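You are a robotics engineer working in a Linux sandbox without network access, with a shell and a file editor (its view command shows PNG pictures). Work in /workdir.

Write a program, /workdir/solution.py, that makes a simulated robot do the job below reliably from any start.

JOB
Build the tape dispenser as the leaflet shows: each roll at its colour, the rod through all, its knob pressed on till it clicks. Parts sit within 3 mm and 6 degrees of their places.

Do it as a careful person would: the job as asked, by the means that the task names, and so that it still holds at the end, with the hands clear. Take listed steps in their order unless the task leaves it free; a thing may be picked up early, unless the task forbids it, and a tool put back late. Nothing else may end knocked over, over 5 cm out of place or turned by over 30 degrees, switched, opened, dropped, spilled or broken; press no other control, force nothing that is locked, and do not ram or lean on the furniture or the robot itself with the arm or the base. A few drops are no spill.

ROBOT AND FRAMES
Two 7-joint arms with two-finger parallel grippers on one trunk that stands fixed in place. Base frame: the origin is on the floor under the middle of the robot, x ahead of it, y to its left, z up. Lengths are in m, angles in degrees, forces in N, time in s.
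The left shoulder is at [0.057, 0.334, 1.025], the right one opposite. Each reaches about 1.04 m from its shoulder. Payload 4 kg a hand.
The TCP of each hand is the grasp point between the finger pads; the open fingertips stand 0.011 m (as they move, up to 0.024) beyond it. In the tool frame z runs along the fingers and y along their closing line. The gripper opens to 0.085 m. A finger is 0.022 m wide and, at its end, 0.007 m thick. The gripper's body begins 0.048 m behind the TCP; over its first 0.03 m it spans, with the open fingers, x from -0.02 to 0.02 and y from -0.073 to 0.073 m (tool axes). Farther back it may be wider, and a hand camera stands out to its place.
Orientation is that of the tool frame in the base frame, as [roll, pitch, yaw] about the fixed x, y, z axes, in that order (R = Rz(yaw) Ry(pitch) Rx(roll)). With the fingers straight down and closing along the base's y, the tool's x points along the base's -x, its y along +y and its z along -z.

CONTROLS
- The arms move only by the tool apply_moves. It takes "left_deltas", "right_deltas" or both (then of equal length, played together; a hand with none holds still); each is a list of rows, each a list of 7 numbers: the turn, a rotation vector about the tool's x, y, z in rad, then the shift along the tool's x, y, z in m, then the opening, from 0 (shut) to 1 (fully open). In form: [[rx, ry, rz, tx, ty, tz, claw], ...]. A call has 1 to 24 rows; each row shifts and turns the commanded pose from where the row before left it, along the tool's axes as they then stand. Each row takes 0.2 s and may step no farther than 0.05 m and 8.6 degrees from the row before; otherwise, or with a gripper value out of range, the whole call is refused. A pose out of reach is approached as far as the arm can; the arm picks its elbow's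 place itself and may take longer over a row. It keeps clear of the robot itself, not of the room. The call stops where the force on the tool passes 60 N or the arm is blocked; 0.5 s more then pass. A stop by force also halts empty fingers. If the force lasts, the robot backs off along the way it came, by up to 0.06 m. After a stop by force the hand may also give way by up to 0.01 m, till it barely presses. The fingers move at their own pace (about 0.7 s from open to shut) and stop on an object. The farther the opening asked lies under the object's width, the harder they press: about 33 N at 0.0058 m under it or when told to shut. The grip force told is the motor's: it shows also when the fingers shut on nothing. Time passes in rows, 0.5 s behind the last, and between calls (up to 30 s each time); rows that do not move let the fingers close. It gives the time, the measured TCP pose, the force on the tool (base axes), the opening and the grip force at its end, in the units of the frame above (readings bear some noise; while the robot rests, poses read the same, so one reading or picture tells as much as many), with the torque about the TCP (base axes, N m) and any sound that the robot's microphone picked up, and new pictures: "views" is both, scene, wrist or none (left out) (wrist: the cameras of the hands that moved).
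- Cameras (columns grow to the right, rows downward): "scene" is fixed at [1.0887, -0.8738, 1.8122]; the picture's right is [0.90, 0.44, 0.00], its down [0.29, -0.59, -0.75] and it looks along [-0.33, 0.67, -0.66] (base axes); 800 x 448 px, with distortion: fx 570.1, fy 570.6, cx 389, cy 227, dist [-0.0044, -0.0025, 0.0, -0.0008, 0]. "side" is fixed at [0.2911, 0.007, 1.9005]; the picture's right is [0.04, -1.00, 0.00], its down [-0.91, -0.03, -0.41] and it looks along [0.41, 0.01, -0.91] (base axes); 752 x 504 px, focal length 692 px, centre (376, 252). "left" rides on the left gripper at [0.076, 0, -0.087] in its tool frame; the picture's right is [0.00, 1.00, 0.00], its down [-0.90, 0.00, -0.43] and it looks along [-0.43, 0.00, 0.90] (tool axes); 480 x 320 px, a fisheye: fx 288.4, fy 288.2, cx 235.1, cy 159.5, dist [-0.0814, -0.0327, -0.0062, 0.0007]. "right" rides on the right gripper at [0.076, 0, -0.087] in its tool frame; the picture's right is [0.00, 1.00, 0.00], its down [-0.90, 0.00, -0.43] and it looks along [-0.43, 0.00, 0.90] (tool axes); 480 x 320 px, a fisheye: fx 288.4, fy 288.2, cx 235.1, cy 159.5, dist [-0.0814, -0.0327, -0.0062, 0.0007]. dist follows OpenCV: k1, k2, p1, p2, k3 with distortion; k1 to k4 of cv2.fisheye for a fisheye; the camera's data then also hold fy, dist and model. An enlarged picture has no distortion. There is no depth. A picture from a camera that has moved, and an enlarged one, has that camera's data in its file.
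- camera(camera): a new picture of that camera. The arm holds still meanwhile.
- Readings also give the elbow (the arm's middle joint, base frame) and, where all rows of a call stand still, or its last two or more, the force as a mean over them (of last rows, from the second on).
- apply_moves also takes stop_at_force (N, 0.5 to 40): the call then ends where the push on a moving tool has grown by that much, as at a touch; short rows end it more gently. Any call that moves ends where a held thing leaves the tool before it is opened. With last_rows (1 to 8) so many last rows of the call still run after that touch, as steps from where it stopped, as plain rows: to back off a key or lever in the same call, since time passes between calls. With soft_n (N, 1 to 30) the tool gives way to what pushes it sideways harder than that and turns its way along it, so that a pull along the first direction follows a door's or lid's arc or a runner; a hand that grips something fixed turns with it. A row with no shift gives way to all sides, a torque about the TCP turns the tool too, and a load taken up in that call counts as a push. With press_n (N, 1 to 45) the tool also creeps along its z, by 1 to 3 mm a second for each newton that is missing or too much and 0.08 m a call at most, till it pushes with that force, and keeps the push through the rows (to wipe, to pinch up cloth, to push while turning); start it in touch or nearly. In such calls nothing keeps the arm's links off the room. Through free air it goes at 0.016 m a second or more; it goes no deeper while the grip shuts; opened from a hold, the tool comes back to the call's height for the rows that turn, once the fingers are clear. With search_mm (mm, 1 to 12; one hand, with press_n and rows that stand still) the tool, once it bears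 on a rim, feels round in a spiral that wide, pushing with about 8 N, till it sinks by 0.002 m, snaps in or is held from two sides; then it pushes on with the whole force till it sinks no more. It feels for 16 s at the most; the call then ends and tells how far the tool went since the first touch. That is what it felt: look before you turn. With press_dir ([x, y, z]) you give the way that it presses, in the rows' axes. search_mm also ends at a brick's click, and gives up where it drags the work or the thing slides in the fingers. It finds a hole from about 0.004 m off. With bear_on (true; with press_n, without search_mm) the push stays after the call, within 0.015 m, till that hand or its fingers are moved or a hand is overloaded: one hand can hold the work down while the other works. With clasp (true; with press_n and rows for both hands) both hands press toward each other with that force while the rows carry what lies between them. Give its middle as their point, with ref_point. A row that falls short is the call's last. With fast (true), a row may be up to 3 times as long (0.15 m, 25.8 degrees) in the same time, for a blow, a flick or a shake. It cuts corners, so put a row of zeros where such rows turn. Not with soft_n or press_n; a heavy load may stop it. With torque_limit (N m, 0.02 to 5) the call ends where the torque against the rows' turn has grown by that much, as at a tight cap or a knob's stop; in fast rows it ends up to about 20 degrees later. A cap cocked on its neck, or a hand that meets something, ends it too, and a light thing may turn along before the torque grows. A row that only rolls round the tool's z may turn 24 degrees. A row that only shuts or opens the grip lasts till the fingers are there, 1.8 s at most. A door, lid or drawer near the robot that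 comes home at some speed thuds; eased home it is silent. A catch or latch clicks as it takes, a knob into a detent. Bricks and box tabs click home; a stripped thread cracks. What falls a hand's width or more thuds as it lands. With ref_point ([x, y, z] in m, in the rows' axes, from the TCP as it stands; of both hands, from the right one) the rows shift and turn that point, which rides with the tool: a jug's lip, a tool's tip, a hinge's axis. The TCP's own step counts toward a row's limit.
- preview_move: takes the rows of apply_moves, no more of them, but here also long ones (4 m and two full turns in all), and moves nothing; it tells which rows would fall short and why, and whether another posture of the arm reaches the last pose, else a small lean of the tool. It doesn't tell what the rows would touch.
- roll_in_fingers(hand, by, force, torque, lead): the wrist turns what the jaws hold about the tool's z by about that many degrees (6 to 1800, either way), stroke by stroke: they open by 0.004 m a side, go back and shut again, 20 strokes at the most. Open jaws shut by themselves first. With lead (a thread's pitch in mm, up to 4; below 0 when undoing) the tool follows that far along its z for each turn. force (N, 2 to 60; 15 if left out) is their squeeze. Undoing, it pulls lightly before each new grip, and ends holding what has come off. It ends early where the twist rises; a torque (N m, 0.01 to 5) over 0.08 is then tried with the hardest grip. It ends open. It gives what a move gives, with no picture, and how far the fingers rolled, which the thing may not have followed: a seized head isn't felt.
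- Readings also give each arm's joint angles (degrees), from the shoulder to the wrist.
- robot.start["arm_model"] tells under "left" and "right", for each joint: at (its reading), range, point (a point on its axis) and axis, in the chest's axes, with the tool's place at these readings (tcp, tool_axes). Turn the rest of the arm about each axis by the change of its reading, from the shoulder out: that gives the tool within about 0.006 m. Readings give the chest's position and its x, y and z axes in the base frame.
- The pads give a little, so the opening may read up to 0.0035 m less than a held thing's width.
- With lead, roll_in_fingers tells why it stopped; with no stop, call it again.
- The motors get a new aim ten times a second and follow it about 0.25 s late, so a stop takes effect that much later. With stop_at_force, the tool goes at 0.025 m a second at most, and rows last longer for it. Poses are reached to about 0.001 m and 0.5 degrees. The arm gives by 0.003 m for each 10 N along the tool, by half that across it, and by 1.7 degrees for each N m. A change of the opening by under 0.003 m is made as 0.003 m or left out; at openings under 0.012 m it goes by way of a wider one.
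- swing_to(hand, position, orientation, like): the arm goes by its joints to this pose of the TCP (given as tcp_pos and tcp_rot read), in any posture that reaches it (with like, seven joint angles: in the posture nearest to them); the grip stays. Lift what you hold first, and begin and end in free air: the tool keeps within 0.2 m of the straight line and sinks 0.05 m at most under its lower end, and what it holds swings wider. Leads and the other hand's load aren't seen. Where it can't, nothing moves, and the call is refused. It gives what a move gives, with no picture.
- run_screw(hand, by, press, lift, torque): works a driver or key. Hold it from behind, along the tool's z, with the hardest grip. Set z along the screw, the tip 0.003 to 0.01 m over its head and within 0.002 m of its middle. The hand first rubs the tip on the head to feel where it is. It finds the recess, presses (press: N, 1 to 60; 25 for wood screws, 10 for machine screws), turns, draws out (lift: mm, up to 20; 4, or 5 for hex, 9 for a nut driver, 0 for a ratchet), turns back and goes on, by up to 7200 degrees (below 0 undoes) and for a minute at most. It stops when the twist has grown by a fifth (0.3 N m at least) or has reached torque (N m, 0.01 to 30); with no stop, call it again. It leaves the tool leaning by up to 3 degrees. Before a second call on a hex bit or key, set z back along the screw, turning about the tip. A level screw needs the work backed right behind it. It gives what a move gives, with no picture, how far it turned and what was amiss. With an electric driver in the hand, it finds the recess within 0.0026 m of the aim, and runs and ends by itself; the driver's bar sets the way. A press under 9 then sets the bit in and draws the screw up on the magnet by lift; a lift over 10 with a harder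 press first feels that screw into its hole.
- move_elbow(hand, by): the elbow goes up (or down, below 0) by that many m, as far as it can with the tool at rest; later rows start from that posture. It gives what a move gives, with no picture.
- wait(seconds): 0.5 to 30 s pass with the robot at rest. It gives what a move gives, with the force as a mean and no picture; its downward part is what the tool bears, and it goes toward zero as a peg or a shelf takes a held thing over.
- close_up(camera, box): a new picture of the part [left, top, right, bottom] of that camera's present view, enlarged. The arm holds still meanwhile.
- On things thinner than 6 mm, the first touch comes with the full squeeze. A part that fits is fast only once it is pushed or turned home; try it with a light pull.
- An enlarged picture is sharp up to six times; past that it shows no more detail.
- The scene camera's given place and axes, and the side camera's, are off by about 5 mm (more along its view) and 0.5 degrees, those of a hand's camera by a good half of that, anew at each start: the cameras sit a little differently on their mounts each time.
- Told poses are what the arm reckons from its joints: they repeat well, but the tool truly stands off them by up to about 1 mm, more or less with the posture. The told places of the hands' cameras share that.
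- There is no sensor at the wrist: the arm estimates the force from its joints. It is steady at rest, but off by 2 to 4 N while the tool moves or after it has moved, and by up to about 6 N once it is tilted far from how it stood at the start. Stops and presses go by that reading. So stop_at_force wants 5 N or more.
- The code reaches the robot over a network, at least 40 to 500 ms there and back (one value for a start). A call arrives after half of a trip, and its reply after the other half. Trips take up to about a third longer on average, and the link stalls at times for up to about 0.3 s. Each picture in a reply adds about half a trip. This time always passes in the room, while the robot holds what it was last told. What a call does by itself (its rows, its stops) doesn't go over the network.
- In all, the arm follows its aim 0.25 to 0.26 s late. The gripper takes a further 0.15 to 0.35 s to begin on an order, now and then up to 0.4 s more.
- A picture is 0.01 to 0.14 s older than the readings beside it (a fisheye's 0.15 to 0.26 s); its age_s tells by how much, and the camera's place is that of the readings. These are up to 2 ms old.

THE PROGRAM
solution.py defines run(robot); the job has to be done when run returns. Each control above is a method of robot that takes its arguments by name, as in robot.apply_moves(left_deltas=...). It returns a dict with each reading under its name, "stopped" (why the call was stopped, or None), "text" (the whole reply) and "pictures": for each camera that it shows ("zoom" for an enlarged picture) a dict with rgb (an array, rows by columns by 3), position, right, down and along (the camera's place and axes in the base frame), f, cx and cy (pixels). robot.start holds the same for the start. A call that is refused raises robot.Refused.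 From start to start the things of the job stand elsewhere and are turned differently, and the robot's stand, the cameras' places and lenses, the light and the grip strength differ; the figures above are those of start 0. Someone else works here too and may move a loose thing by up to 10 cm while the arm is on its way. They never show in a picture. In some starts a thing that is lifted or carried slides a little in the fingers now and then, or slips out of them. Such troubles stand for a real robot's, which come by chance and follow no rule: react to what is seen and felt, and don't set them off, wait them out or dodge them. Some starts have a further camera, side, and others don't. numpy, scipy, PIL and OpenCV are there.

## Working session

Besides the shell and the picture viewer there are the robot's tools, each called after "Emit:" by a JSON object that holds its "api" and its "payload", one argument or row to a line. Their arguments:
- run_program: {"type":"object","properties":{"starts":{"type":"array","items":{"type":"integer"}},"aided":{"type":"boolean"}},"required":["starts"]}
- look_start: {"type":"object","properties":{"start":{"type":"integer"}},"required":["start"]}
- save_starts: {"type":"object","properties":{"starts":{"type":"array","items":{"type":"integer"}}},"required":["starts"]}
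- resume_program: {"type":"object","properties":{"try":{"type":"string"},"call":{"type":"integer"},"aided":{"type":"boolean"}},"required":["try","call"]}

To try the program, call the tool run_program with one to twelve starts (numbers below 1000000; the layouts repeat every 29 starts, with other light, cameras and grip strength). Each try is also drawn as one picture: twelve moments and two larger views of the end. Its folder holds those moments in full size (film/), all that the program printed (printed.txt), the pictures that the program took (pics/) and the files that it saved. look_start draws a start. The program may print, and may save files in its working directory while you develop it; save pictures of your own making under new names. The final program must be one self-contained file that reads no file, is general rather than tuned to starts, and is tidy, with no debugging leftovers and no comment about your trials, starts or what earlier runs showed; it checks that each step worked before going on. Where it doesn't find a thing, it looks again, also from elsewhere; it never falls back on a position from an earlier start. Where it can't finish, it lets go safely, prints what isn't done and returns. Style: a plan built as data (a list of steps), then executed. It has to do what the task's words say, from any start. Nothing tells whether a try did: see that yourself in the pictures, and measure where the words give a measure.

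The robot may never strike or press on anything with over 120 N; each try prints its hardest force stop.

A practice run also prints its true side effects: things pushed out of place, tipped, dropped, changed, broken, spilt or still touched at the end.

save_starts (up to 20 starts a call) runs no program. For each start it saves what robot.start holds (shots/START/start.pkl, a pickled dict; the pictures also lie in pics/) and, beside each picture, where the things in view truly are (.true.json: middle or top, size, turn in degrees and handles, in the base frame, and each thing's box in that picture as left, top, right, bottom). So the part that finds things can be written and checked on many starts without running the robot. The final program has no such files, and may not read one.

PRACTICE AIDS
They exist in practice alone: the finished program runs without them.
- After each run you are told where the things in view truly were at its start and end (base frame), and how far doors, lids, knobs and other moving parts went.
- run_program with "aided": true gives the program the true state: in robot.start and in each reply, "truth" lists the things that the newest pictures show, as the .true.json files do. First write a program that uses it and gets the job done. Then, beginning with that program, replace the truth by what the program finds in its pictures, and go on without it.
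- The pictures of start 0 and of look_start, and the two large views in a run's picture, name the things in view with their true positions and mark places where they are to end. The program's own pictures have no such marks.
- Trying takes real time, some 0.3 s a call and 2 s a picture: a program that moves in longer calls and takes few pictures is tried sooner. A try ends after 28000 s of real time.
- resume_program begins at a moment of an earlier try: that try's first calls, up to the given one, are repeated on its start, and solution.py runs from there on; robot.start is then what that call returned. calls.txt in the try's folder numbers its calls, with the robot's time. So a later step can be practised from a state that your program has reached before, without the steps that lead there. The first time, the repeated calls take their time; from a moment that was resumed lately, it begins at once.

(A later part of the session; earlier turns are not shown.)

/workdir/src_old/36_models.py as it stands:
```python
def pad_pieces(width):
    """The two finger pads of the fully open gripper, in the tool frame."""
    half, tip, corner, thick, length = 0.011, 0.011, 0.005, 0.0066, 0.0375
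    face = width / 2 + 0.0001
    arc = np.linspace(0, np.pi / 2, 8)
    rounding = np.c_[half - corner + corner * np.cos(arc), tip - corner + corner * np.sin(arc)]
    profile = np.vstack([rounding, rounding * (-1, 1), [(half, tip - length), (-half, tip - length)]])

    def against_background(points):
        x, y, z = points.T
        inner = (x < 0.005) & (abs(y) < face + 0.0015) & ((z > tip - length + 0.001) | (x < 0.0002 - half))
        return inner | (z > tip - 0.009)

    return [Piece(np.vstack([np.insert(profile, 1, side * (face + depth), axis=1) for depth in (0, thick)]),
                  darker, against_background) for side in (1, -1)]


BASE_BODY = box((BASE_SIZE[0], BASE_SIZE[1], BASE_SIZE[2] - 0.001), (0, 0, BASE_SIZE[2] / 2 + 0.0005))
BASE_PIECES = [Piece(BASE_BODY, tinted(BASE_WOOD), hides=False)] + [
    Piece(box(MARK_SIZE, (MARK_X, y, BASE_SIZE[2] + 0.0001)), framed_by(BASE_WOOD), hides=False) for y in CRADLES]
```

```bash
cd /workdir && cat src/70_job.py
```

```text
# ---------------------------------------------------------------- the job

@dataclass
class Choice:
    """A way to take a part: by which of its frames, with which grasp, and where that frame ends in the base's."""
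    frame: np.ndarray
    grasp: Grasp
    place: np.ndarray = None


class Job:
    def __init__(self, robot):
        self.robot = robot
        self.left, self.right = self.hands = Hand(robot, "left"), Hand(robot, "right")
        self.scene = Scene(*self.hands)

    # ---- choosing grasps

    def endings(self, hand, part, place, run_up):
        """The grasps with which the hand can build the part in: each with its cost and its way of lying there."""
        def effort(place, grasp):
            return max(hand.effort(shift(z=z) @ self.scene.base.frame @ place @ move @ grasp.tool)
                       for move in (np.eye(4), shift(y=run_up)) for z in (0, 0.07))

        places = likenesses(part, place) if part.kind in ("rod", "knob") else [place]
        ends = [(grasp, min(places, key=lambda place: effort(place, grasp))) for grasp in GRASPS[part.kind]]
        return [(grasp.cost + effort(end, grasp), grasp, end) for grasp, end in ends if effort(end, grasp) < np.inf]

    def feasible(self, hand, part, options):
        """Of the costed choices, those that the hand can reach without touching anything else, easiest first."""
        obstacles = self.scene.stands + self.scene.things(part)
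        tools = [choice.frame @ choice.grasp.tool for _, choice in options]
        costs = [cost + max(hand.effort(tool), hand.effort(shift(z=0.07) @ tool)) for (cost, _), tool in zip(options, tools)]
        for index in np.argsort(costs):
            tool, choice = tools[index], options[index][1]
            if (costs[index] < np.inf and clearance(tool, choice.grasp, obstacles, way_out(tool)) > 0.001
                    and hand.reaches(tool)):
                yield choice

    def direct_choice(self, hand, part, place, run_up):
        options = [(cost, Choice(frame, grasp, end)) for cost, grasp, end in self.endings(hand, part, place, run_up)
                   for frame in likenesses(part, part.frame)]
        return next(self.feasible(hand, part, options), None)

    def edge_choice(self, hand, part, place, run_up):
        """A grasp across the edges of a fallen part from which the other hand can take it over."""
        options = [(grasp.cost, Choice(part.frame, grasp)) for grasp in edge_grasps(part)]
        endings = self.endings(self.scene.other(hand), part, place, run_up)
        return next((choice for choice in self.feasible(hand, part, options)
                     if self.meeting(hand, part, choice.grasp.tool, choice.grasp.width, endings)), None)

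    def turning_choice(self, hand, part, *_):
        """A grasp by which the knob can be laid back on its stand, however it lies."""
        options = [(grasp.cost, Choice(levelled(part.frame) @ turn("y", spin), grasp))
                   for grasp in KNOB_TURNS if self.knob_rest(hand, grasp) is not None for spin in range(0, 360, 15)]
        return next(self.feasible(hand, part, options), None)

    def knob_rest(self, hand, grasp):
        """The tool's pose at which the knob, held so, lies on its stand; or None."""
        knob = self.scene.knob
        options = [(yaw / 100, Choice(frame, grasp)) for yaw in (0, 180)
                   for frame in likenesses(knob, self.scene.knob_rest @ turn("z", yaw))[::3]]
        return next((choice.frame @ grasp.tool for choice in self.feasible(hand, knob, options)), None)

    def meeting(self, giver, part, tool, width, endings):
        """Where to hold the part out, and the other hand's choice, its frame given in the part's; or None."""
        taker = self.scene.other(giver)
        position = (0.6, np.clip(self.scene.base.frame[1, 3], -0.08, 0.08), TABLE + 0.17)
        spins = [turn("y", spin) for spin in (range(0, 360, 30) if part.round else [0])]
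        options = []
        for (cost, grasp, end), spin, flip, forward in itertools.product(endings, spins, (0, 180), (10, 30)):
            choice = Choice(spin @ turn("z", flip), grasp, end)
            tools = {giver: tool, taker: choice.frame @ grasp.tool}
            if tools[giver][:3, 2] @ tools[taker][:3, 2] < 0.2:
                frame = meeting_frame(tools[self.left], tools[self.right], position, forward)
                options.append((cost + sum(hand.effort(frame @ tools[hand]) for hand in tools), frame, choice))
        for cost, frame, choice in sorted(options, key=lambda option: option[0])[:40]:
            second = frame @ choice.frame @ choice.grasp.tool
            if (cost < np.inf and clearance(second, choice.grasp, gripper_at(frame @ tool, width), -second[:3, 2]) > 0.003
                    and giver.reaches(frame @ tool) and taker.reaches(second)):
                return frame, choice
        return None

    # ---- getting a part into a hand

    def pick_up(self, hand, part, choice, chooser):
        """Takes the part, watching it on the way in, and lifts it clear; gives the choice that it was taken by."""
        scene = self.scene
        scene.make_room(hand)
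        turning = np.array([part is not scene.rod, 1, 1])       # the rod's pitch does not show from behind its head
        freedom = (0.002, 2 * turning) if has_tumbled(part) else ((0.004, 0.004, 0.001), (1, 1, 3) * turning)
        for _ in range(4):
            if choice is None:
                break
            part.frame, tool = choice.frame, choice.frame @ choice.grasp.tool
            hand.opening = choice.grasp.opening
            hand.go(shift(*0.055 * way_out(tool)) @ tool)
            if not scene.track(hand, part, *freedom, 0.008):
                break
            distance, angle = gap(part.frame, choice.frame)
            if distance < 0.01 and angle < 8:
                seen, tool = part.frame, part.frame @ choice.grasp.tool
                hand.move(shift(*0.045 * way_out(tool)) @ tool)
                if not (hand.feel(tool, 0.02, 7) and scene.track(hand, part, 0.002, 2 * turning, 0.004)):
                    break
                if gap(part.frame, seen)[0] < 0.003:
                    for neighbour in scene.parts:
                        neighbour.doubtful |= leans_on(neighbour, part)
                    hand.take(part, choice.grasp)
                    hand.move(shift(*0.025 * way_out(tool)) @ tool, 0.015)
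                    hand.rise()
                    return choice
            choice = chooser()
        part.doubtful = True
        raise Trouble(f"the {part} is not where it was")

    def hand_over(self, giver, place, run_up):
        """Passes the load to the other hand, which takes it by its faces; gives that hand's choice."""
        scene, part, taker = self.scene, giver.load, self.scene.other(giver)
        scene.track_load(giver)
        meeting = self.meeting(giver, part, inv(giver.held), giver.width, self.endings(taker, part, place, run_up))
        if meeting is None:
            raise Trouble(f"the {part} cannot be handed over")
        frame, choice = meeting
        giver.go(frame @ inv(giver.held))
        scene.track_load(giver)
        taker.opening = choice.grasp.opening
        for back in (0.09, 0.05):
            taker.move(part.frame @ choice.frame @ choice.grasp.tool @ shift(z=-back))
            if not scene.track(taker, part, 0.002, 2):
                raise Trouble(f"the {taker.name} hand does not see the {part} that is held out to it")
            giver.held = inv(giver.tcp) @ part.frame
        if not taker.feel(part.frame @ choice.frame @ choice.grasp.tool, 0.01):
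            taker.move(taker.aim @ shift(z=-0.06), 0.02)
            raise Trouble("the hands got in each other's way")
        taker.take(part, choice.grasp)
        taker.taken_at = shift(*frame[:2, 3], TABLE + part.height - 0.004) @ choice.grasp.tool
        giver.release(0.013)
        giver.move(giver.aim @ shift(z=-0.08), 0.02)
        scene.make_room(taker)
        return choice

    def fetch(self, hands, parts, place, run_up=0.0):
        """Gets the easiest of the parts into one of the hands; gives that hand and where the part's frame is to end."""
        scene = self.scene
        for part in [scene.base, *parts]:
            if part.doubtful:
                scene.find(part)
        parts = sorted(parts, key=lambda part: (not scene.on_base(part), has_tumbled(part), gap(part.frame, scene.base.frame)[0]))
        ways = [self.direct_choice] + {"rod": [], "knob": [self.turning_choice]}.get(parts[0].kind, [self.edge_choice])
        for way, part, hand in itertools.product(ways, parts, hands):
            chooser = functools.partial(way, hand, part, place, run_up)
            choice = chooser()
            if choice is None:
                continue
            choice = self.pick_up(hand, part, choice, chooser)
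            if way == self.direct_choice:
                return hand, choice.place
            if way == self.edge_choice:
                return scene.other(hand), self.hand_over(hand, place, run_up).place
            hand.taken_at = self.knob_rest(hand, choice.grasp)
            raise Trouble("the knob has to go back on its stand for a new grip")
        parts[0].doubtful = True
        raise Trouble(f"the {parts[0]} cannot be gripped where it lies")

    def put_back(self, hand):
        """Sets the load down where it was taken."""
        part = hand.load
        hand.go(hand.taken_at)
        hand.feel(hand.taken_at, 0.02)
        hand.release()
        part.doubtful = True

    def recover(self):
        """Leaves both hands empty and clear of everything."""
        for hand in self.hands:
            for action in (lambda: hand.load and self.put_back(hand), hand.rise):
                try:
                    action()
                except (Trouble, self.robot.Refused) as trouble:
                    print(f"While clearing the {hand.name} hand: {trouble}")

    # ---- the steps

    def look_around(self):
        for hand in self.hands:
            hand.opening = OPEN
            hand.swing_home()
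            hand.calibrate()
        self.scene = Scene(*self.hands)
        self.scene.survey()

    def see_base(self, hand, view):
        """Checks the base's pose once view() has placed the hand, and looks for the base if it has been moved."""
        for _ in range(3):
            view()
            if self.scene.track_base(hand):
                return
            self.scene.find(self.scene.base)
        raise Trouble("the base cannot be made out")

    def watch_base(self, point=(0, 0.03, 0)):
        self.see_base(self.left, lambda: self.left.face(apply(self.scene.base.frame, point), Scene.OVERHEAD))

    def lower_in(self, hand, place, seat):
        """Lowers the load to the place, lets go, and checks that it has settled on its seat."""
        scene, part, grasp = self.scene, hand.load, hand.grasp
        for _ in range(3):
            self.see_base(hand, lambda: hand.go(scene.base.frame @ place @ shift(x=-0.09) @ grasp.tool))
            scene.track_load(hand)
            tool = scene.base.frame @ place @ inv(hand.held)
            if part.kind == "roll":
                tool[2, 3] = (scene.base.frame @ place @ grasp.tool)[2, 3]
            hand.go(tool)
            hand.move(hand.above(tool, TABLE + (PARTITION_TOP if part.kind == "roll" else BASE_SIZE[2]) + 0.008), 0.02)
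            if hand.feel(tool) or hand.tcp[2, 3] - tool[2, 3] < (0.006 if part.kind == "partition" else 0.01):
                break
        else:
            raise Trouble(f"the {part} does not go in")
        hand.release(0.008 if part.kind == "partition" else 0.006)
        self.settle(hand, part, seat)

    def offset(self, hand, part, seat):
        """How far the part is seen to be from its seat: along the rod and in all (m), and its tilt (degrees)."""
        scene, target = self.scene, self.scene.base.frame @ seat
        part.frame, loose = target, part is scene.knob
        freedom = (0.001, 0.002, 0.001 + 0.001 * loose), (2 + 3 * loose) * (part is not scene.rod)
        if not (scene.track(hand, part, *freedom, 0.005) or scene.examine(hand, part, target, tumbled=True)):
            scene.find(part)
        frames = [levelled(part.frame)] if part.kind in BACKINGS else likenesses(part, part.frame)
        return abs(apply(inv(target), part.frame[:3, 3])[1]), *min(gap(frame, target) for frame in frames)

    def settle(self, hand, part, seat):
        """Checks that the part sits on its seat; a roll that stands to one side is pinched into the middle."""
        for pinches in range(3):
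            hand.rise()
            hand.grip(0.06)
            along, distance, angle = self.offset(hand, part, seat)
            if along < (0.0017 + 0.0004 * pinches if part.kind == "roll" else 0.003) and distance < 0.004 and angle < 5:
                part.frame, part.place = self.scene.base.frame @ seat, seat
                return
            if part.kind != "roll" or distance > 0.008 or pinches == 2:
                raise Trouble(f"the {part} does not sit in its place")
            hand = self.pinch(part, shift(z=ROLL_RELEASE - ROLL_SEAT) @ seat)

    def pinch(self, roll, place):
        """Shuts and opens the fingers on the top of a roll; gives the hand that did it."""
        options = [(cost, hand, grasp) for hand in self.hands for cost, grasp, _ in self.endings(hand, roll, place, 0)]
        _, hand, grasp = min(options, key=lambda option: option[0])
        tool, hand.opening = self.scene.base.frame @ place @ grasp.tool, grasp.opening
        self.scene.make_room(hand)
        hand.go(tool)
        hand.move(shift(z=0.015) @ tool)
        hand.feel(tool)
        hand.grip(0)
        hand.release(0.006)
        return hand

    def seat_partition(self, slot):
        seat = shift(0, SLOTS[slot], PARTITION_SEAT)
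        loose = [part for part in self.scene.partitions if part.place is None]
        self.lower_in(*self.fetch(self.hands, loose, shift(z=-0.0005) @ seat), seat)

    def seat_roll(self, cradle):
        roll = self.scene.rolls[self.scene.marks[cradle]]
        self.lower_in(*self.fetch(self.hands[::-1], [roll], shift(0, CRADLES[cradle], ROLL_RELEASE)),
                      shift(0, CRADLES[cradle], ROLL_SEAT))

    def sight(self, hand, side, obstacles):
        """The base's frame as the hand sees the outermost partition and its hole from that side."""
        base, pieces = self.scene.base.frame, end_face(side)
        picture = hand.look(apply(base, pieces[1].solid.vertices), 4)
        fit = fit_pose([picture], pieces, base, (0.002, 0.0004, 0.0015, 0, 0, 0), obstacles, (0.004, 0.002, 0.001, 0.0006))
        if fit.share < 0.3:
            raise Trouble("the hole for the rod is not to be seen")
        return fit.frame

    def aim_rod(self, start):
        """Brings the rod's tip before the first hole; gives the base's frame as seen from there."""
        hand, rod, base = self.right, self.scene.rod, self.scene.base.frame
        hand.move(base @ start @ inv(hand.held), 0.02)
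        for _ in range(3):
            tip = box((0.03, 0.07, 0.04), (0, ROD_TIP - 0.02, 0))
            pictures = [hand.look(solid.vertices) for solid in (rod.solids()[0], tip.at(rod.frame))]
            fit = fit_pose(pictures, rod_part(steel_on_wood).pieces, rod.frame, (0.0004, 0.002, 0.003, 0, 0, 0.7),
                           reaches=(0.008, 0.004, 0.002, 0.001))
            pitch = rod_pitch(pictures[1], fit.frame)
            if fit.share < 0.3 or pitch is None:
                break
            rod.frame = fit.frame @ turn("x", pitch)
            hand.held, base = inv(hand.tcp) @ rod.frame, self.sight(hand, -1, rod.solids())
            miss = np.linalg.norm(apply(base @ start, (0, ROD_TIP, 0)) - apply(rod.frame, (0, ROD_TIP, 0)))
            hand.move(base @ start @ inv(hand.held))
            if miss < 0.003:
                return base
        raise Trouble("the rod's tip cannot be brought before the hole")

    def thread_rod(self):
        scene, hand, rod = self.scene, self.right, self.scene.rod
        travel = ROD_TIP - HEAD_HALF
        run_up = shift(y=-travel - 0.016)
        _, place = self.fetch([hand], [rod], shift(0, ROD_HOME - 0.0005, HOLE_HEIGHT), run_up[1, 3])
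        hand.go(scene.base.frame @ place @ run_up @ inv(hand.held))
        self.left.opening = OPEN
        for _ in range(3):
            self.watch_base()
            hand.go(scene.base.frame @ place @ run_up @ inv(hand.held))
            base, before = self.aim_rod(place @ run_up), scene.base.frame
            for depth in [PITCH * i + 0.01 for i in range(len(SLOTS))] + [travel]:
                free = hand.feel(base @ place @ shift(y=depth - travel) @ inv(hand.held))
                if not (scene.track_base(self.left) and free and gap(scene.base.frame, before)[0] < 0.004):
                    break
            else:
                hand.release(0.012)
                rod.place, rod.pieces[1].look = shift(0, ROD_HOME, ROD_REST), None
                scene.move_base(scene.base.frame)
                hand.move(shift(*-0.02 * base[:3, 1]) @ hand.aim)
                return
            hand.move(base @ place @ run_up @ inv(hand.held), 0.01)
        raise Trouble("the rod does not pass through the holes")

    def back(self, hand, part):
        """Sets the hand's shut fingers just behind the rod's head or the knob."""
        stop = min((frame @ BACKINGS[part.kind] for frame in likenesses(part, part.frame)), key=hand.effort)
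        behind = shift(*0.015 * hand.side * part.frame[:3, 1]) @ stop
        if gap(hand.aim, stop)[0] > 0.025:
            hand.go(behind)
            hand.move(behind, 0.02)
        hand.grip(0)
        hand.move(stop, 0.005)

    def both(self, along, count, **options):
        """Moves the left and the right hand so far along the rod; tells whether a click was heard."""
        axis = self.scene.base.frame[:3, 1]
        left, right = (hand.rows(shift(*way * axis) @ hand.aim, count=count) + hand.still()
                       for hand, way in zip(self.hands, along))
        reply = self.robot.apply_moves(left_deltas=left, right_deltas=right, **options)
        for hand in self.hands:
            hand.read(reply)
            hand.aim = hand.tcp.copy()
        return "snap" in str(reply.get("heard"))

    def offer_knob(self):
        """Pushes the knob over the rod's tip as far as its catch."""
        scene, hand, knob = self.scene, self.left, self.scene.knob
        run_up, seat = shift(y=KNOB_DEPTH + 0.016), shift(0, ROD_HOME + KNOB_ON_ROD, ROD_REST)
        _, place = self.fetch([hand], [knob], seat, run_up[1, 3])
        self.watch_base((-0.03, 0.06, 0))
        self.right.opening = 0
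        self.back(self.right, scene.rod)
        hand.go(scene.base.frame @ place @ run_up @ inv(hand.held))
        for x, z in KNOB_TRIES:
            hand.move(scene.base.frame @ place @ run_up @ inv(hand.held), 0.02)
            scene.track_load(hand)
            base = self.sight(hand, 1, scene.rod.solids() + knob.solids()) @ shift(x, 0, z)
            hand.move(base @ place @ shift(y=KNOB_DEPTH + 0.005) @ inv(hand.held), 0.005)
            hand.feel(base @ place @ shift(y=-0.003) @ inv(hand.held), 0.002, 6)
            short = apply(inv(base @ place), knob.frame[:3, 3])[1]
            if short < 0.004:
                hand.release(0.011)
                hand.move(shift(*0.024 * base[:3, 1]) @ hand.aim, 0.005)
                return self.check_knob(shift(y=short) @ seat)
        raise Trouble("the knob does not go onto the rod")

    def check_knob(self, place):
        knob = self.scene.knob
        knob.place = None
        if self.offset(self.left, knob, place)[1] > 0.007:
            raise Trouble("the knob has come off the rod")
        knob.frame, knob.place = self.scene.base.frame @ place, place

    def press_knob(self):
        """Presses knob and rod together between both hands, harder and harder, till it clicks."""
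        scene, knob = self.scene, self.scene.knob
        if knob.place is None:
            self.offer_knob()
        self.back(self.right, scene.rod)
        self.back(self.left, knob)
        clicked = any(self.both((0, 0), 7, clasp=True, press_n=force) for force in (6, 12, 18, 24, 32, 39, 45))
        for way in (0.0015, -0.003) if clicked else ():       # leaves the rod in the middle of its play
            self.both((way, way), 4, clasp=True, press_n=6)
        self.both((0.04, -0.04), 8)
        if not clicked:
            self.left.grip(0.04)
            self.check_knob(knob.place)
            raise Trouble("the knob did not click")
        scene.rod.place, knob.place = (shift(0, ROD_HOME - 0.001 + y, ROD_REST) for y in (0, KNOB_ON_ROD))

    def check_all(self):
        scene = self.scene
        for part in [scene.rod, *(scene.rolls[colour] for colour in scene.marks[::-1]), scene.knob]:
            hand = self.left if part is not scene.rod else self.right
            scene.make_room(hand)
            hand.opening = 0.06
            self.see_base(hand, lambda: hand.face(part.frame[:3, 3], Scene.OVERHEAD))
            self.settle(hand, part, part.place)

    def withdraw(self):
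        for hand in self.hands:
            hand.go(hand.aside)
```

```bash
cd /workdir && cat src/36_models.py src/34_fit.py
```

```text
# ---------------------------------------------------------------- the parts

@dataclass(eq=False)
class Part:
    kind: str
    pieces: list
    height: float                   # of its origin over the table, as it is laid out
    round: bool = False             # about its y axis
    tumble: float = 180             # how far that axis may be from level after a fall
    colour: str = ""
    frame: np.ndarray = None
    doubtful: bool = True           # it has to be looked for
    hole: tuple = None              # middles of the opening that tells its two ways round apart, and its radius
    place: np.ndarray = None        # in the base's frame, once it is built in

    def __str__(self):
        return f"{self.colour} {self.kind}".strip()

    def solids(self, frame=None):
        return [piece.solid.at(self.frame if frame is None else frame) for piece in self.pieces if piece.hides]

    def corners(self, frame=None):
        return np.vstack([solid.vertices for solid in self.solids(frame)])

    def freedom(self, along, about):
        return (*np.broadcast_to(along, 3), *(np.broadcast_to(about, 3) * (1, not self.round, 1)))

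    def suits(self, fit):
        return fit.share > 0.4 and fit.count >= 15 and fit.support > (0.5 if self.kind == "base" else 0.15)


def base_pieces(colours=None):
    length, width, height = BASE_SIZE
    looks = [mark_look(colour) for colour in colours] if colours else [not_wood] * len(CRADLES)
    return [Piece(box((length, width, height - 0.001), (0, 0, height / 2 + 0.0005)), BASE_LOOK)] + [
        Piece(box(MARK_SIZE, (MARK_X, y, height + 0.0005)), look, hides=False) for y, look in zip(CRADLES, looks)]


def partition_part():
    mouths = [(0, side * PARTITION_SIZE[1] / 2, HOLE_HEIGHT - PARTITION_SEAT) for side in (1, -1)]
    return Part("partition", [Piece(box(PARTITION_SIZE), PARTITION_LOOK)], 0.031, hole=(mouths, HOLE_RADIUS))


def roll_part(colour):
    body = lathe((-ROLL_WIDTH / 2, ROLL_RADIUS), (ROLL_WIDTH / 2, ROLL_RADIUS), sides=32)
    look = white_look if colour == "white" else mark_look(colour)
    return Part("roll", [Piece(body, look)], 0.032, round=True, colour=colour)


def rod_part(steel=white_look):
    head = lathe((-HEAD_HALF, 0.0085), (0.0025 - HEAD_HALF, 0.011), (HEAD_HALF - 0.0012, 0.011), (HEAD_HALF, 0.0098))
    shaft = lathe((0, ROD_RADIUS), (ROD_TIP - 0.0025, ROD_RADIUS), (ROD_TIP, 0.0015), sides=16)
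    return Part("rod", [Piece(head, HEAD_LOOK), Piece(shaft, steel)], 0.018, round=True, tumble=8)


def knob_part():
    body = lathe((-KNOB_HALF, KNOB_RADIUS - 0.0002), (KNOB_HALF - 0.002, KNOB_RADIUS), (KNOB_HALF, 0.0088))
    return Part("knob", [Piece(body, black_look)], 0.015, round=True, hole=([(0, -KNOB_HALF, 0)], ROD_RADIUS))


def end_face(side):
    """What a hand sees of the outermost partition from that side, in the base's frame."""
    y = side * SLOTS[0]
    mouth = lathe((0, HOLE_RADIUS), (side * 0.00001, HOLE_RADIUS)).at(shift(0, y + side * PARTITION_SIZE[1] / 2, HOLE_HEIGHT))
    return [Piece(mouth, lambda colours: ramp(colours, 1.0, 0.15), hides=False),
            Piece(box(PARTITION_SIZE, (0, y, PARTITION_SEAT)), PARTITION_LOOK, hides=False,
                  wanted=lambda points: points[:, 2] > BASE_SIZE[2] + 0.002)]


def tray(row, width, offset, rim):
    """Floor and rims of the tray on which a row of parts stands, that far ahead of its middle."""
    frame = row @ shift(x=-offset)
    return [solid.at(frame) for solid in [box((0.2, width, 0.008))]
            + [box((0.005, width, 2 * rim), (x, 0, 0)) for x in (-0.098, 0.098)]
            + [box((0.2, 0.005, 2 * rim), (0, y, 0)) for y in (0.002 - width / 2, width / 2 - 0.002)]]


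def on_table(frame):
    return upright((*frame[:2, 3], TABLE), heading(frame))


def row_frame(parts):
    places = np.array([part.frame[:2, 3] for part in parts])
    return upright((*places.mean(0), TABLE), -np.degrees(np.arctan(np.polyfit(*places.T[::-1], 1)[0])))


def partition_stand(partitions):
    row = row_frame(partitions)
    return tray(row, 0.26, 0.035, 0.016) + [box((0.052, 0.013, 0.032), (0, 0.038 * (i - 2.5), 0)).at(row) for i in range(6)]


def roll_stand(rolls):
    row = row_frame(rolls)
    return tray(row, 0.27, 0.039, 0.019) + [box((0.004, 0.226, 0.024), (x, 0, 0)).at(row) for x in (-0.0205, 0.0205)]


def rod_stand(rod):
    return [box((0.024, 0.008, 0.048), (0, y, 0)).at(on_table(rod.frame)) for y in (0.047, 0.157)]


def knob_stand(knob):
    return [box((0.023, 0.03, 0.016)).at(on_table(knob.frame))]


# ---------------------------------------------------------------- the gripper, in the tool frame

def fingertip(width):
    """How far the fingers reach beyond the TCP at this opening."""
    return 0.011 + 0.057 * (np.sqrt(1 - (width / 0.114 - 0.095)**2) - 0.759)


def pad_dip(degrees):
    """How far a leaning pad's rounded corner lies under the middle of its tip."""
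    return 0.006 * np.sin(np.radians(abs(degrees))) + 0.005 * (1 - np.cos(np.radians(degrees)))


def pad(face, tip):
    arc = np.linspace(0, np.pi / 2, 6)
    corner = np.c_[0.006 + 0.005 * np.cos(arc), tip - 0.005 + 0.005 * np.sin(arc)]
    profile = np.vstack([corner, corner * (-1, 1), [(0.011, tip - PAD_LENGTH), (-0.011, tip - PAD_LENGTH)]])
    return Solid(np.vstack([np.insert(profile, 1, face + np.sign(face) * depth, axis=1) for depth in (0, 0.0066)]))


@functools.cache
def gripper(millimetres):
    """At this opening: the two pads, then the rest of the fingers, the body and the camera."""
    tip, half = fingertip(millimetres / 1000), millimetres / 2000 + 0.0001
    back = [(0.007, half + 0.006, tip - 0.008), (0.007, half + 0.011, tip - 0.008), (0.008, half + 0.014, tip - 0.02),
            (0.008, half + 0.006, tip - 0.04), (0.008, half + 0.017, tip - 0.04)]
    links = [(0.0135, half + 0.001, tip - 0.039), (0.0135, half + 0.017, tip - 0.039), (0.0135, half + 0.032, tip - 0.046),
             (0.02, half / 4 + 0.004, -0.05), (0.02, 0.062 + half / 4, -0.05)]
    return ([pad(side * half, tip) for side in (1, -1)]
            + [Solid(np.vstack([np.array(corners) * (x, side, 1) for x in (1, -1)]))
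               for corners in (back, links) for side in (1, -1)]
            + [box((0.04, 0.124 + half / 2, 0.03), (0, 0, -0.064)), box((0.084, 0.094, 0.14), (0, 0, -0.148)),
               box((0.06, 0.06, 0.05), (0.072, 0, -0.105))])


def gripper_at(tool, width):
    return [solid.at(tool) for solid in gripper(round(width * 1000))]


def pad_pieces(width):
    """The outlines of the fully open pads, where they stand against the background."""
    face, tip = width / 2 + 0.0001, 0.011

    def against_background(points):
        x, y, z = points.T
        inner = (x < 0.005) & (abs(y) < face + 0.0015) & ((z > tip - PAD_LENGTH + 0.001) | (x < -0.0108))
        return inner | (z > tip - 0.009)

    return [Piece(pad(side * face, tip), lambda colours: ramp(colours, 1.3, 0.25), wanted=against_background)
            for side in (1, -1)]


# ---------------------------------------------------------------- fitting outlines to pictures

@dataclass
class Piece:
    """A convex piece of a thing, and its look (none: it only hides). wanted picks the usable points of its outline."""
    solid: Solid
    look: object = None
    hides: bool = True
    wanted: object = None


@dataclass
class Fit:
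    frame: np.ndarray
    share: float      # part of the outline in view on which an edge was found
    support: float    # the same for those stretches of it that fix the worst-fixed way of moving
    count: int


def outline(vertices, eye, spacing):
    """Points on the silhouette of a convex piece as seen from the eye, with their tangents."""
    along = unit(vertices.mean(0) - eye)
    across = unit(np.cross(along, np.eye(3)[np.argmin(abs(along))]))
    local = (vertices - eye) @ np.column_stack([across, np.cross(along, across), along])
    flat = local[:, :2] / np.maximum(local[:, 2:], 1e-3)
    ring = cv2.convexHull(np.float32(flat * 1000), returnPoints=False).ravel()
    starts, sides = vertices[ring], vertices[np.roll(ring, -1)] - vertices[ring]
    seen = np.linalg.norm(flat[np.roll(ring, -1)] - flat[ring], axis=1) * local[:, 2].mean()
    ends = np.cumsum(seen)
    places = np.arange(spacing / 2, ends[-1], spacing)
    side = np.searchsorted(ends, places)
    part = 1 - (ends[side] - places) / seen[side]
    return starts[side] + sides[side] * part[:, None], unit(sides[side])


def find_edges(picture, pixels, normals, look, reach):
    """The best edge within reach (pixels) along each outward normal: its offset, and whether there is one."""
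    step = max(reach / 14, 0.7)
    offsets = np.arange(-np.ceil(reach / step) - 4, np.ceil(reach / step) + 5) * step
    lines = pixels[:, None] + normals[:, None] * offsets[:, None]
    tangents = normals[:, None, ::-1] * (1, -1)
    colours = np.mean([sample(picture.rgb, lines + tangents * k) for k in (-2, -1, 0, 1, 2)], axis=0)
    inside = (colours[:, :-8] + colours[:, 1:-7]) / 2
    outside = (colours[:, 7:-1] + colours[:, 8:]) / 2
    change = outside - inside
    steep = np.linalg.norm(colours[:, 5:-3] - colours[:, 3:-5], axis=2)
    sharp = steep / (np.linalg.norm(change, axis=2) + 0.05)
    score = edge_score(look, inside, outside) * np.clip(sharp, 0, 1)
    best = np.argmax(score * (1 - 0.35 * (offsets[4:-4] / offsets[-5])**2), axis=1)
    rows = np.arange(len(pixels))[:, None]
    window = best[:, None] + np.arange(1, 7)
    rise = np.einsum("nkc,nc->nk", np.diff(colours, axis=1)[rows, window], change[rows[:, 0], best])
    rise = np.maximum(rise, 0)**2 + 1e-12
    found = ((offsets[window] + step / 2) * rise).sum(1) / rise.sum(1)
    return found, score[rows[:, 0], best] > 0.12


def edge_matches(picture, pieces, frame, reach, obstacles):
    """For the outline points in view (in the thing's frame): normal, edge position along it, and validity."""
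    eye = apply(inv(frame), picture.eye)
    solids = [solid.at(inv(frame)) for solid in [*obstacles, *picture.fingers]]
    matches = []
    for piece in (piece for piece in pieces if piece.look):
        middle = piece.solid.vertices.mean(0)
        scale = picture.pixels_per_metre(apply(frame, middle))
        points, tangents = outline(piece.solid.vertices, eye, max(0.0012, 3 / scale))
        pixels = picture.project(apply(frame, points))
        keep = picture.shows(pixels, 5)
        if piece.wanted:
            keep &= piece.wanted(points)
        for other in pieces:
            if other is not piece and other.hides:
                keep &= ~other.solid.hides(points, eye, -0.0003)
        for solid in solids:
            keep &= ~solid.hides(points, eye, 0.0005)
        if not keep.any():
            continue
        points, tangents, pixels = points[keep], tangents[keep], pixels[keep]
        normals = unit(picture.project(apply(frame, points + 1e-4 * tangents)) - pixels)[:, ::-1] * (1, -1)
        inward = picture.project(apply(frame, points + 0.01 * (middle - points))) - pixels
        normals *= -np.sign((normals * inward).sum(1, keepdims=True))
        offsets, valid = find_edges(picture, pixels, normals, piece.look, max(reach * scale, 1.5))
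        matches.append((points, normals, (pixels * normals).sum(1) + offsets, valid))
    return [np.concatenate(column) for column in zip(*matches)] if matches else None


def fit_pose(pictures, pieces, guess, freedom, obstacles=(), reaches=(0.006, 0.003, 0.0015, 0.0008)):
    """Moves a thing's pose until its outline lies on the pictures' edges.

    freedom: how far it may be off the guess, along (m) and about (degrees) its own x, y and z."""
    spread = np.r_[freedom[:3], np.radians(freedom[3:])]
    free = spread > 0

    def placed(values):
        vector = np.zeros(6)
        vector[free] = values * spread[free]
        return guess @ twist(vector)

    def misses(values, matches):
        frame = placed(values)
        return np.concatenate([((picture.project(apply(frame, points)) * normals).sum(1) - edges) / scale
                               for picture, scale, points, normals, edges, _ in matches])

    values, valid, errors = np.zeros(free.sum()), np.zeros(0, bool), np.zeros(0)
    for reach in reaches:
        frame, matches = placed(values), []
        for picture in pictures:
            match = edge_matches(picture, pieces, frame, reach, obstacles)
            if match:
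                matches.append((picture, picture.pixels_per_metre(frame[:3, 3]), *match))
        valid = np.concatenate([match[-1] for match in matches] + [np.zeros(0, bool)])
        if valid.sum() < 8:
            return Fit(guess, 0.0, 0.0, 0)
        noise = reach / 4

        def cost(values):
            scaled = misses(values, matches)[valid] / noise
            return np.r_[np.sign(scaled) * np.sqrt(np.log1p(scaled**2)), values]

        values = least_squares(cost, values, max_nfev=25).x
        errors = abs(misses(values, matches))
    tolerance = max(0.0005, 1.2 / min(match[1] for match in matches))
    good = valid & (errors < tolerance)
    slopes = np.array([misses(values + step, matches) - misses(values, matches) for step in 0.1 * np.eye(len(values))])
    found, expected = (part @ part.T + 2e-8 * np.eye(len(values)) for part in (slopes[:, good], slopes))
    return Fit(placed(values), good.mean(), eigh(found, expected)[0][0], int(good.sum()))
```

```bash
cd /workdir && cat src/30_picture.py src/32_looks.py src/35_search.py; cat t_reach.py; cat ed.py; cat score.py; ls runs
```

```text
# ---------------------------------------------------------------- pictures

class Picture:
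    """A white-balanced picture with its camera's pose (x right, y down, z along) and lens."""

    def __init__(self, data, frame, white=(128, 128, 128), fingers=()):
        self.frame, self.eye, self.fingers = frame, frame[:3, 3], list(fingers)
        self.rgb = data["rgb"].astype(np.float32) / np.float32(white)
        self.size = np.array(self.rgb.shape[1::-1])
        self.focal = np.array([data["f"], data.get("fy", data["f"])])
        self.centre = np.array([data["cx"], data["cy"]]) - 0.5
        self.model, self.dist = data.get("model"), data.get("dist")

    def project(self, points):
        local = (np.asarray(points) - self.eye) @ self.frame[:3, :3]
        flat = local[..., :2] / np.maximum(local[..., 2:], 1e-4)
        if self.model == "fisheye":
            radius = np.maximum(np.linalg.norm(flat, axis=-1, keepdims=True), 1e-9)
            angle = np.minimum(np.arctan(radius), 1.2)
            flat = flat * angle * np.polyval([*self.dist[::-1], 1], angle**2) / radius
        return flat * self.focal + self.centre

    def ground(self, pixels, heights):
        """Where the pixels' lines of sight come down to these heights."""
        flat = (pixels - self.centre) / self.focal
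        if self.model == "fisheye":
            flat = cv2.fisheye.undistortPoints(flat[None], np.eye(3), np.array(self.dist))[0]
        sights = np.c_[flat, np.ones(len(flat))] @ self.frame[:3, :3].T
        return self.eye + sights * ((heights - self.eye[2]) / np.minimum(sights[:, 2], -1e-3))[:, None]

    def shows(self, pixels, margin=0):
        return np.all((pixels >= margin) & (pixels <= self.size - 1 - margin), axis=-1)

    def sees(self, points, obstacles):
        hidden = [solid.hides(points, self.eye) for solid in [*obstacles, *self.fingers]]
        return self.shows(self.project(points), 2) & ~np.any(hidden, axis=0)

    def colours(self, points):
        return sample(self.rgb, self.project(points))

    def pixels_per_metre(self, point):
        return self.focal[0] / np.linalg.norm(point - self.eye)


def sample(image, pixels):
    grid = np.float32(pixels).reshape(-1, pixels.shape[-2], 2)
    values = cv2.remap(image, grid, None, cv2.INTER_LINEAR, borderMode=cv2.BORDER_REPLICATE)
    return values.reshape(pixels.shape[:-1] + image.shape[2:])


# ---------------------------------------------------------------- looks: how well colours suit a thing, from 0 to 1

def chroma(colours):
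    logs = np.log(colours + 0.02)
    return np.stack([logs[..., 0] - logs[..., 1], logs[..., 2] - logs[..., 1]], axis=-1)


def table_white(rgb):
    """The colour of the grey table: the commonest tint of the picture."""
    colours = rgb[20:240:2, ::2].reshape(-1, 3).astype(np.float32)
    white = np.median(colours, axis=0)
    for width in (0.15, 0.1, 0.06, 0.04, 0.04):
        misses = np.linalg.norm(chroma(colours / white), axis=1)
        white = np.median(colours[misses <= max(width, np.percentile(misses, 5))], axis=0)
    return white


def tinted(tint, width):
    return lambda colours: np.clip(1.2 - 1.2 * np.linalg.norm(chroma(colours) - tint, axis=-1) / width, 0, 1)


def ramp(colours, none, full):
    return np.clip(np.log((colours.mean(-1) + 0.02) / none) / np.log(full / none), 0, 1)


def white_look(colours):
    return tinted((0.02, 0.02), 0.25)(colours) * ramp(colours, 0.45, 1.5)


def black_look(colours):
    return np.maximum(tinted((0.02, 0.05), 0.27)(colours) * ramp(colours, 1.2, 0.33), ramp(colours, 0.32, 0.2))


def not_wood(colours):
    return 1 - BASE_LOOK(colours)


def steel_on_wood(colours):
    return tinted((0.0, 0.05), 0.35)(colours)


def mark_look(colour):
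    return tinted(COLOURS[colour], 0.35 if colour == "white" else 0.65)


def edge_score(look, inside, outside):
    contrast = np.linalg.norm(outside - inside, axis=-1) / (inside.mean(-1) + outside.mean(-1) + 0.05)
    return np.maximum(look(inside) - look(outside), look(inside) * np.minimum(1.5 * contrast, 0.45))


BASE_LOOK = tinted((0.29, -0.5), 0.45)
PARTITION_LOOK = tinted((0.17, -0.32), 0.28)
HEAD_LOOK = tinted((0.31, -0.35), 0.35)
COLOURS = {"white": (0.02, 0.02), "red": (1.09, -0.04), "yellow": (0.17, -1.1),
           "green": (-0.53, -0.5), "blue": (-0.38, 0.58)}


# ---------------------------------------------------------------- searching pictures for a thing

RANDOM = np.random.default_rng(0)


def look_map(picture, look, covers):
    """Per pixel, the worth of having it inside a thing's outline and the cost of having it just outside."""
    values = np.float32(look(cv2.GaussianBlur(picture.rgb, (0, 0), 0.7)))
    values[picture.rgb.max(-1) < 0.03] = 0
    covered = np.zeros(values.shape, np.uint8)
    for solid in [*covers, *picture.fingers]:
        pixels = np.clip(picture.project(solid.surface), -2000, 2000)
        hull = cv2.convexHull(np.int32(pixels.round()))
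        cv2.fillConvexPoly(covered, hull, 1)
        cv2.polylines(covered, [hull], True, 1, 3)
    both = np.where(covered[..., None], np.float32([0.12, 0]), values[..., None])
    return np.pad(cv2.GaussianBlur(both, (0, 0), 0.8), ((1, 1), (1, 1), (0, 0)))


def rate(frames, solid, picture, worth):
    """For each pose, how much better the look suits the inside of the solid's outline than the outside."""
    points, first, second, stretches = solid.creases
    eyes = np.einsum("nji,nj->ni", frames[:, :3, :3], picture.eye - frames[:, :3, 3])
    facing = [eyes @ normals.T - (points * normals).sum(1) for normals in (first, second)]
    n, k = np.nonzero(facing[0] * facing[1] < 0)
    outward = unit(first[k] * abs(facing[1][n, k, None]) + second[k] * abs(facing[0][n, k, None]))
    inward = solid.vertices.mean(0) - points[k]
    rim = np.minimum(0.004 / np.linalg.norm(inward, axis=1, keepdims=True), 0.2)
    probes = points[k] + np.stack([0.003 * outward, rim * inward, 2 * rim * inward, 0.45 * inward])
    pixels = picture.project(np.einsum("mij,pmj->pmi", frames[n, :3, :3], probes) + frames[n, :3, 3])
    columns, rows = np.moveaxis(np.clip(pixels + 1.5, 0, picture.size + 1).astype(int), -1, 0)
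    gains = worth[rows[1:], columns[1:], 0].mean(0) - worth[rows[0], columns[0], 1]
    lengths = np.linalg.norm(np.cross(stretches[k], unit(eyes[n] - points[k])), axis=1)
    return np.bincount(n, lengths * gains, len(frames)) / (np.bincount(n, lengths, len(frames)) + 1e-9)


def best_apart(places, scores, distance, count):
    """Indices of the best places, no two of them nearer than the distance."""
    order, chosen = np.argsort(-scores), []
    while len(order) and len(chosen) < count:
        chosen.append(order[0])
        order = order[np.linalg.norm(places[order] - places[order[0]], axis=1) > distance]
    return np.array(chosen, int)


def first_guesses(part, picture, worth, region, tumbled):
    """Poses at those places in the region where the part's look stands out."""
    solid, count = part.pieces[0].solid, 16000 if tumbled else 5000
    blur = np.ptp(solid.vertices, axis=0).max() * picture.focal[0] / (picture.eye[2] - TABLE) / 2
    values = worth[1:-1, 1:-1, 1]
    rows, columns = np.indices(values.shape).reshape(2, -1)
    pixels = np.c_[columns, rows].astype(float)
    weights = np.maximum(values - cv2.blur(values, (int(2 * blur) + 1,) * 2), 0).ravel().astype(float)**2 + 1e-9
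    weights *= region(picture.ground(pixels, TABLE + 0.025)) + 1e-9
    pixels = pixels[RANDOM.choice(len(pixels), count, p=weights / weights.sum())]
    angles = RANDOM.uniform(-180, 180, (count, 3)) * (0, 0, 1)
    if tumbled:
        angles[:, :2] = RANDOM.uniform(-1, 1, (count, 2)) * (180, part.tumble)
        angles[::2, :2] = 90 * np.round(angles[::2, :2] / 90)
    frames = np.tile(np.eye(4), (count, 1, 1))
    frames[:, :3, :3] = Rotation.from_euler("yxz", angles, degrees=True).as_matrix()
    heights = np.full(count, TABLE + part.height)
    if tumbled:
        heights = TABLE - (frames[:, 2, :3] @ solid.vertices.T).min(1) + np.minimum(RANDOM.exponential(0.015, count), 0.065)
    frames[:, :3, 3] = picture.ground(pixels, heights)
    return frames


def anywhere(points):
    return np.all((points[:, :2] > WORK_AREA[0]) & (points[:, :2] < WORK_AREA[1]), axis=1)


def around(frames, radius):
    centres = np.array([frame[:2, 3] for frame in frames])
    return lambda points: np.linalg.norm(points[:, None, :2] - centres, axis=2).min(1) < radius


def search(part, pictures, covers, region=anywhere, tumbled=False, count=1, apart=0.025):
    """The likeliest poses of the part with their scores, best first. Unless tumbled, it stands as it was laid out."""
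    maps = [(piece.solid, picture, look_map(picture, piece.look, covers))
            for piece in part.pieces if piece.hides and piece.look for picture in pictures]
    corners = np.vstack([solid.vertices for solid, _, _ in maps])

    def scored(frames, maps=maps):
        sunk = np.maximum(TABLE - frames[:, 2, 3] - (frames[:, 2, :3] @ corners.T).min(1), 0)
        return np.mean([rate(frames, *entry) for entry in maps], axis=0) - 30 * sunk - ~region(frames[:, :3, 3])

    def best_of(trials):
        scores = scored(trials.reshape(-1, 4, 4)).reshape(trials.shape[:2])
        return trials[np.arange(len(trials)), scores.argmax(1)], scores.max(1)

    frames = first_guesses(part, *maps[0][1:], region, tumbled)
    scores = scored(frames, maps[:len(pictures)])
    frames = frames[best_apart(frames[:, :3, 3], scores, 0.004 if tumbled else 0.007, 24 + 6 * count)]
    spins = np.array([turn("z", yaw) for yaw in np.arange(0, 360, np.degrees(0.006 / abs(corners).max()))])
    trials = spins @ frames[:, None]
    trials[..., 3] = frames[:, None, :, 3]
    frames, scores = best_of(trials)
    freedom = np.ones(6) if tumbled else np.array([1, 1, 0, 0, 0, 1])
    for size in np.geomspace(0.009, 0.0005, 20 if tumbled else 10):
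        shape = (len(frames), 24, 6)
        steps = RANDOM.normal(size=shape) * RANDOM.integers(0, 2, shape) * size * freedom
        steps[:, 0] = 0
        moves = np.tile(np.eye(4), shape[:2] + (1, 1))
        moves[..., :3, 3] = steps[..., :3]
        spin = Rotation.from_rotvec(steps[..., 3:].reshape(-1, 3) / abs(corners).max())
        moves[..., :3, :3] = spin.as_matrix().reshape(shape[:2] + (3, 3))
        frames, scores = best_of(frames[:, None] @ moves)
    middles = frames[:, :3] @ np.r_[corners.mean(0), 1]
    return [(scores[i], frames[i]) for i in best_apart(middles, scores, apart, count)]


from dev_draw import *
from dev_load import load
import time,sys
class R: pass
def mkjob(s):
    d,th=load(s);r=R();r.start=d;j=Job(r);sc=j.scene;g=lambda n:sorted([tframe(t) for t in th if t['name']==n],key=lambda F:-F[1,3])
    sc.base.frame=g('dispenser base')[0];sc.rod.frame=g('steel rod')[0];sc.knob.frame=g('rod knob')[0]
    for p,F in zip(sc.partitions,g('partition')): p.frame=F
    for c,F in zip(('red','blue','green','white','yellow'),g('satin roll')): sc.rolls[c].frame=F
    for p in sc.parts: p.doubtful=False
    sc.stands=partition_stand(sc.partitions)+roll_stand(sc.rolls.values())+rod_stand(sc.rod)+knob_stand(sc.knob)
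    return j,sc
def ang(T): return round(np.degrees(np.arccos(min(1,-T[2,2]))))
if __name__=='__main__':
  for s in range(29):
    j,sc=mkjob(s);o=[];t0=time.time();worst=0
    def do(hands,part,place,ru=0):
        global worst
        for h in hands:
            c=j.direct_choice(h,part,place,ru)
            if c:
                T=sc.base.frame@c.place@c.grasp.tool;P=c.frame@c.grasp.tool
                st=max(np.linalg.norm(apply(X,(0,0,-WRIST_LENGTH))-h.shoulder) for X in(T,P,sc.base.frame@c.place@shift(y=ru)@c.grasp.tool));worst=max(worst,st)
                cl=clearance(T,Grasp(None,c.grasp.width,c.grasp.width+.008),sc.things(part),np.array([0,0,1.]))
                o.append(f"{h.name[0]}{ang(T)}{'*'*(c.grasp.cost>0)}{'!' if cl<0.0005 else ''}");part.place=c.place;sc.move_base(sc.base.frame);return
        o.append('NONE')
    for y,p in zip(SLOTS,sc.partitions[::-1]): do(j.hands,p,shift(0,y,PARTITION_SEAT))
    for y,c in zip(CRADLES,COLOURS): do(j.hands[::-1],sc.rolls[c],shift(0,y,ROLL_RELEASE))
    do([j.right],sc.rod,shift(0,ROD_HOME-.0005,HOLE_HEIGHT),-.21);do([j.left],sc.knob,shift(0,ROD_HOME+KNOB_ON_ROD,ROD_REST),.028)
    print(s,*o,f'{worst:.3f} {time.time()-t0:.0f}s')
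def sub(f,a,b,n=1):
    s=open('/workdir/src/'+f).read();assert s.count(a)>=1,(f,a);open('/workdir/src/'+f,'w').write(s.replace(a,b,n))
def between(f,a,b,new):
    s=open('/workdir/src/'+f).read();i=s.index(a);j=s.index(b,i) if b else len(s);open('/workdir/src/'+f,'w').write(s[:i]+new+s[j:])
from dev_draw import *
import sys
def score(truth):
    B=[tframe(t) for t in truth if t['name']=='dispenser base'][0];o={'partition':[],'satin roll':[],'steel rod':[],'rod knob':[]}
    for t in truth:
        if t['name'] in o:
            p=apply(inv(B),t['centre']);k=t['name']
            ref={'partition':[(0,y,PARTITION_SEAT) for y in SLOTS],'satin roll':[(0,y,ROLL_SEAT) for y in CRADLES],'steel rod':[(0,ROD_HOME+.097,ROD_REST)],'rod knob':[(0,ROD_HOME+KNOB_ON_ROD,ROD_REST)]}[k]
            d=min((p-r for r in np.array(ref)),key=np.linalg.norm)*1e3;o[k].append(d)
    return ' | '.join(f"{k.split()[-1]} "+(' '.join(f'{d[1]:.1f}' for d in v) if k=='satin roll' else '')+f' max{max(v,key=np.linalg.norm).round(1).tolist()}' for k,v in o.items() if v)
if __name__=='__main__':
  for run in sys.argv[1:]:
    print(run,score(pk(sorted(glob.glob(f'runs/{run}/v*.pkl'))[-1])['truth']))
003_start0
004_start0
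005_start0
006_start1
006_start10
006_start2
006_start22
006_start4
006_start7
007_start0
008_start0
009_start0
010_start0
011_start0
012_start0
013_start1
013_start2
013_start3
013_start4
013_start5
013_start6
013_start7
013_start8
014_start2
015_start2
016_start2
017_start1
017_start4
017_start8
018_start8
019_start1
019_start8
019_start9
020_start9
021_start9
022_start10
022_start11
```

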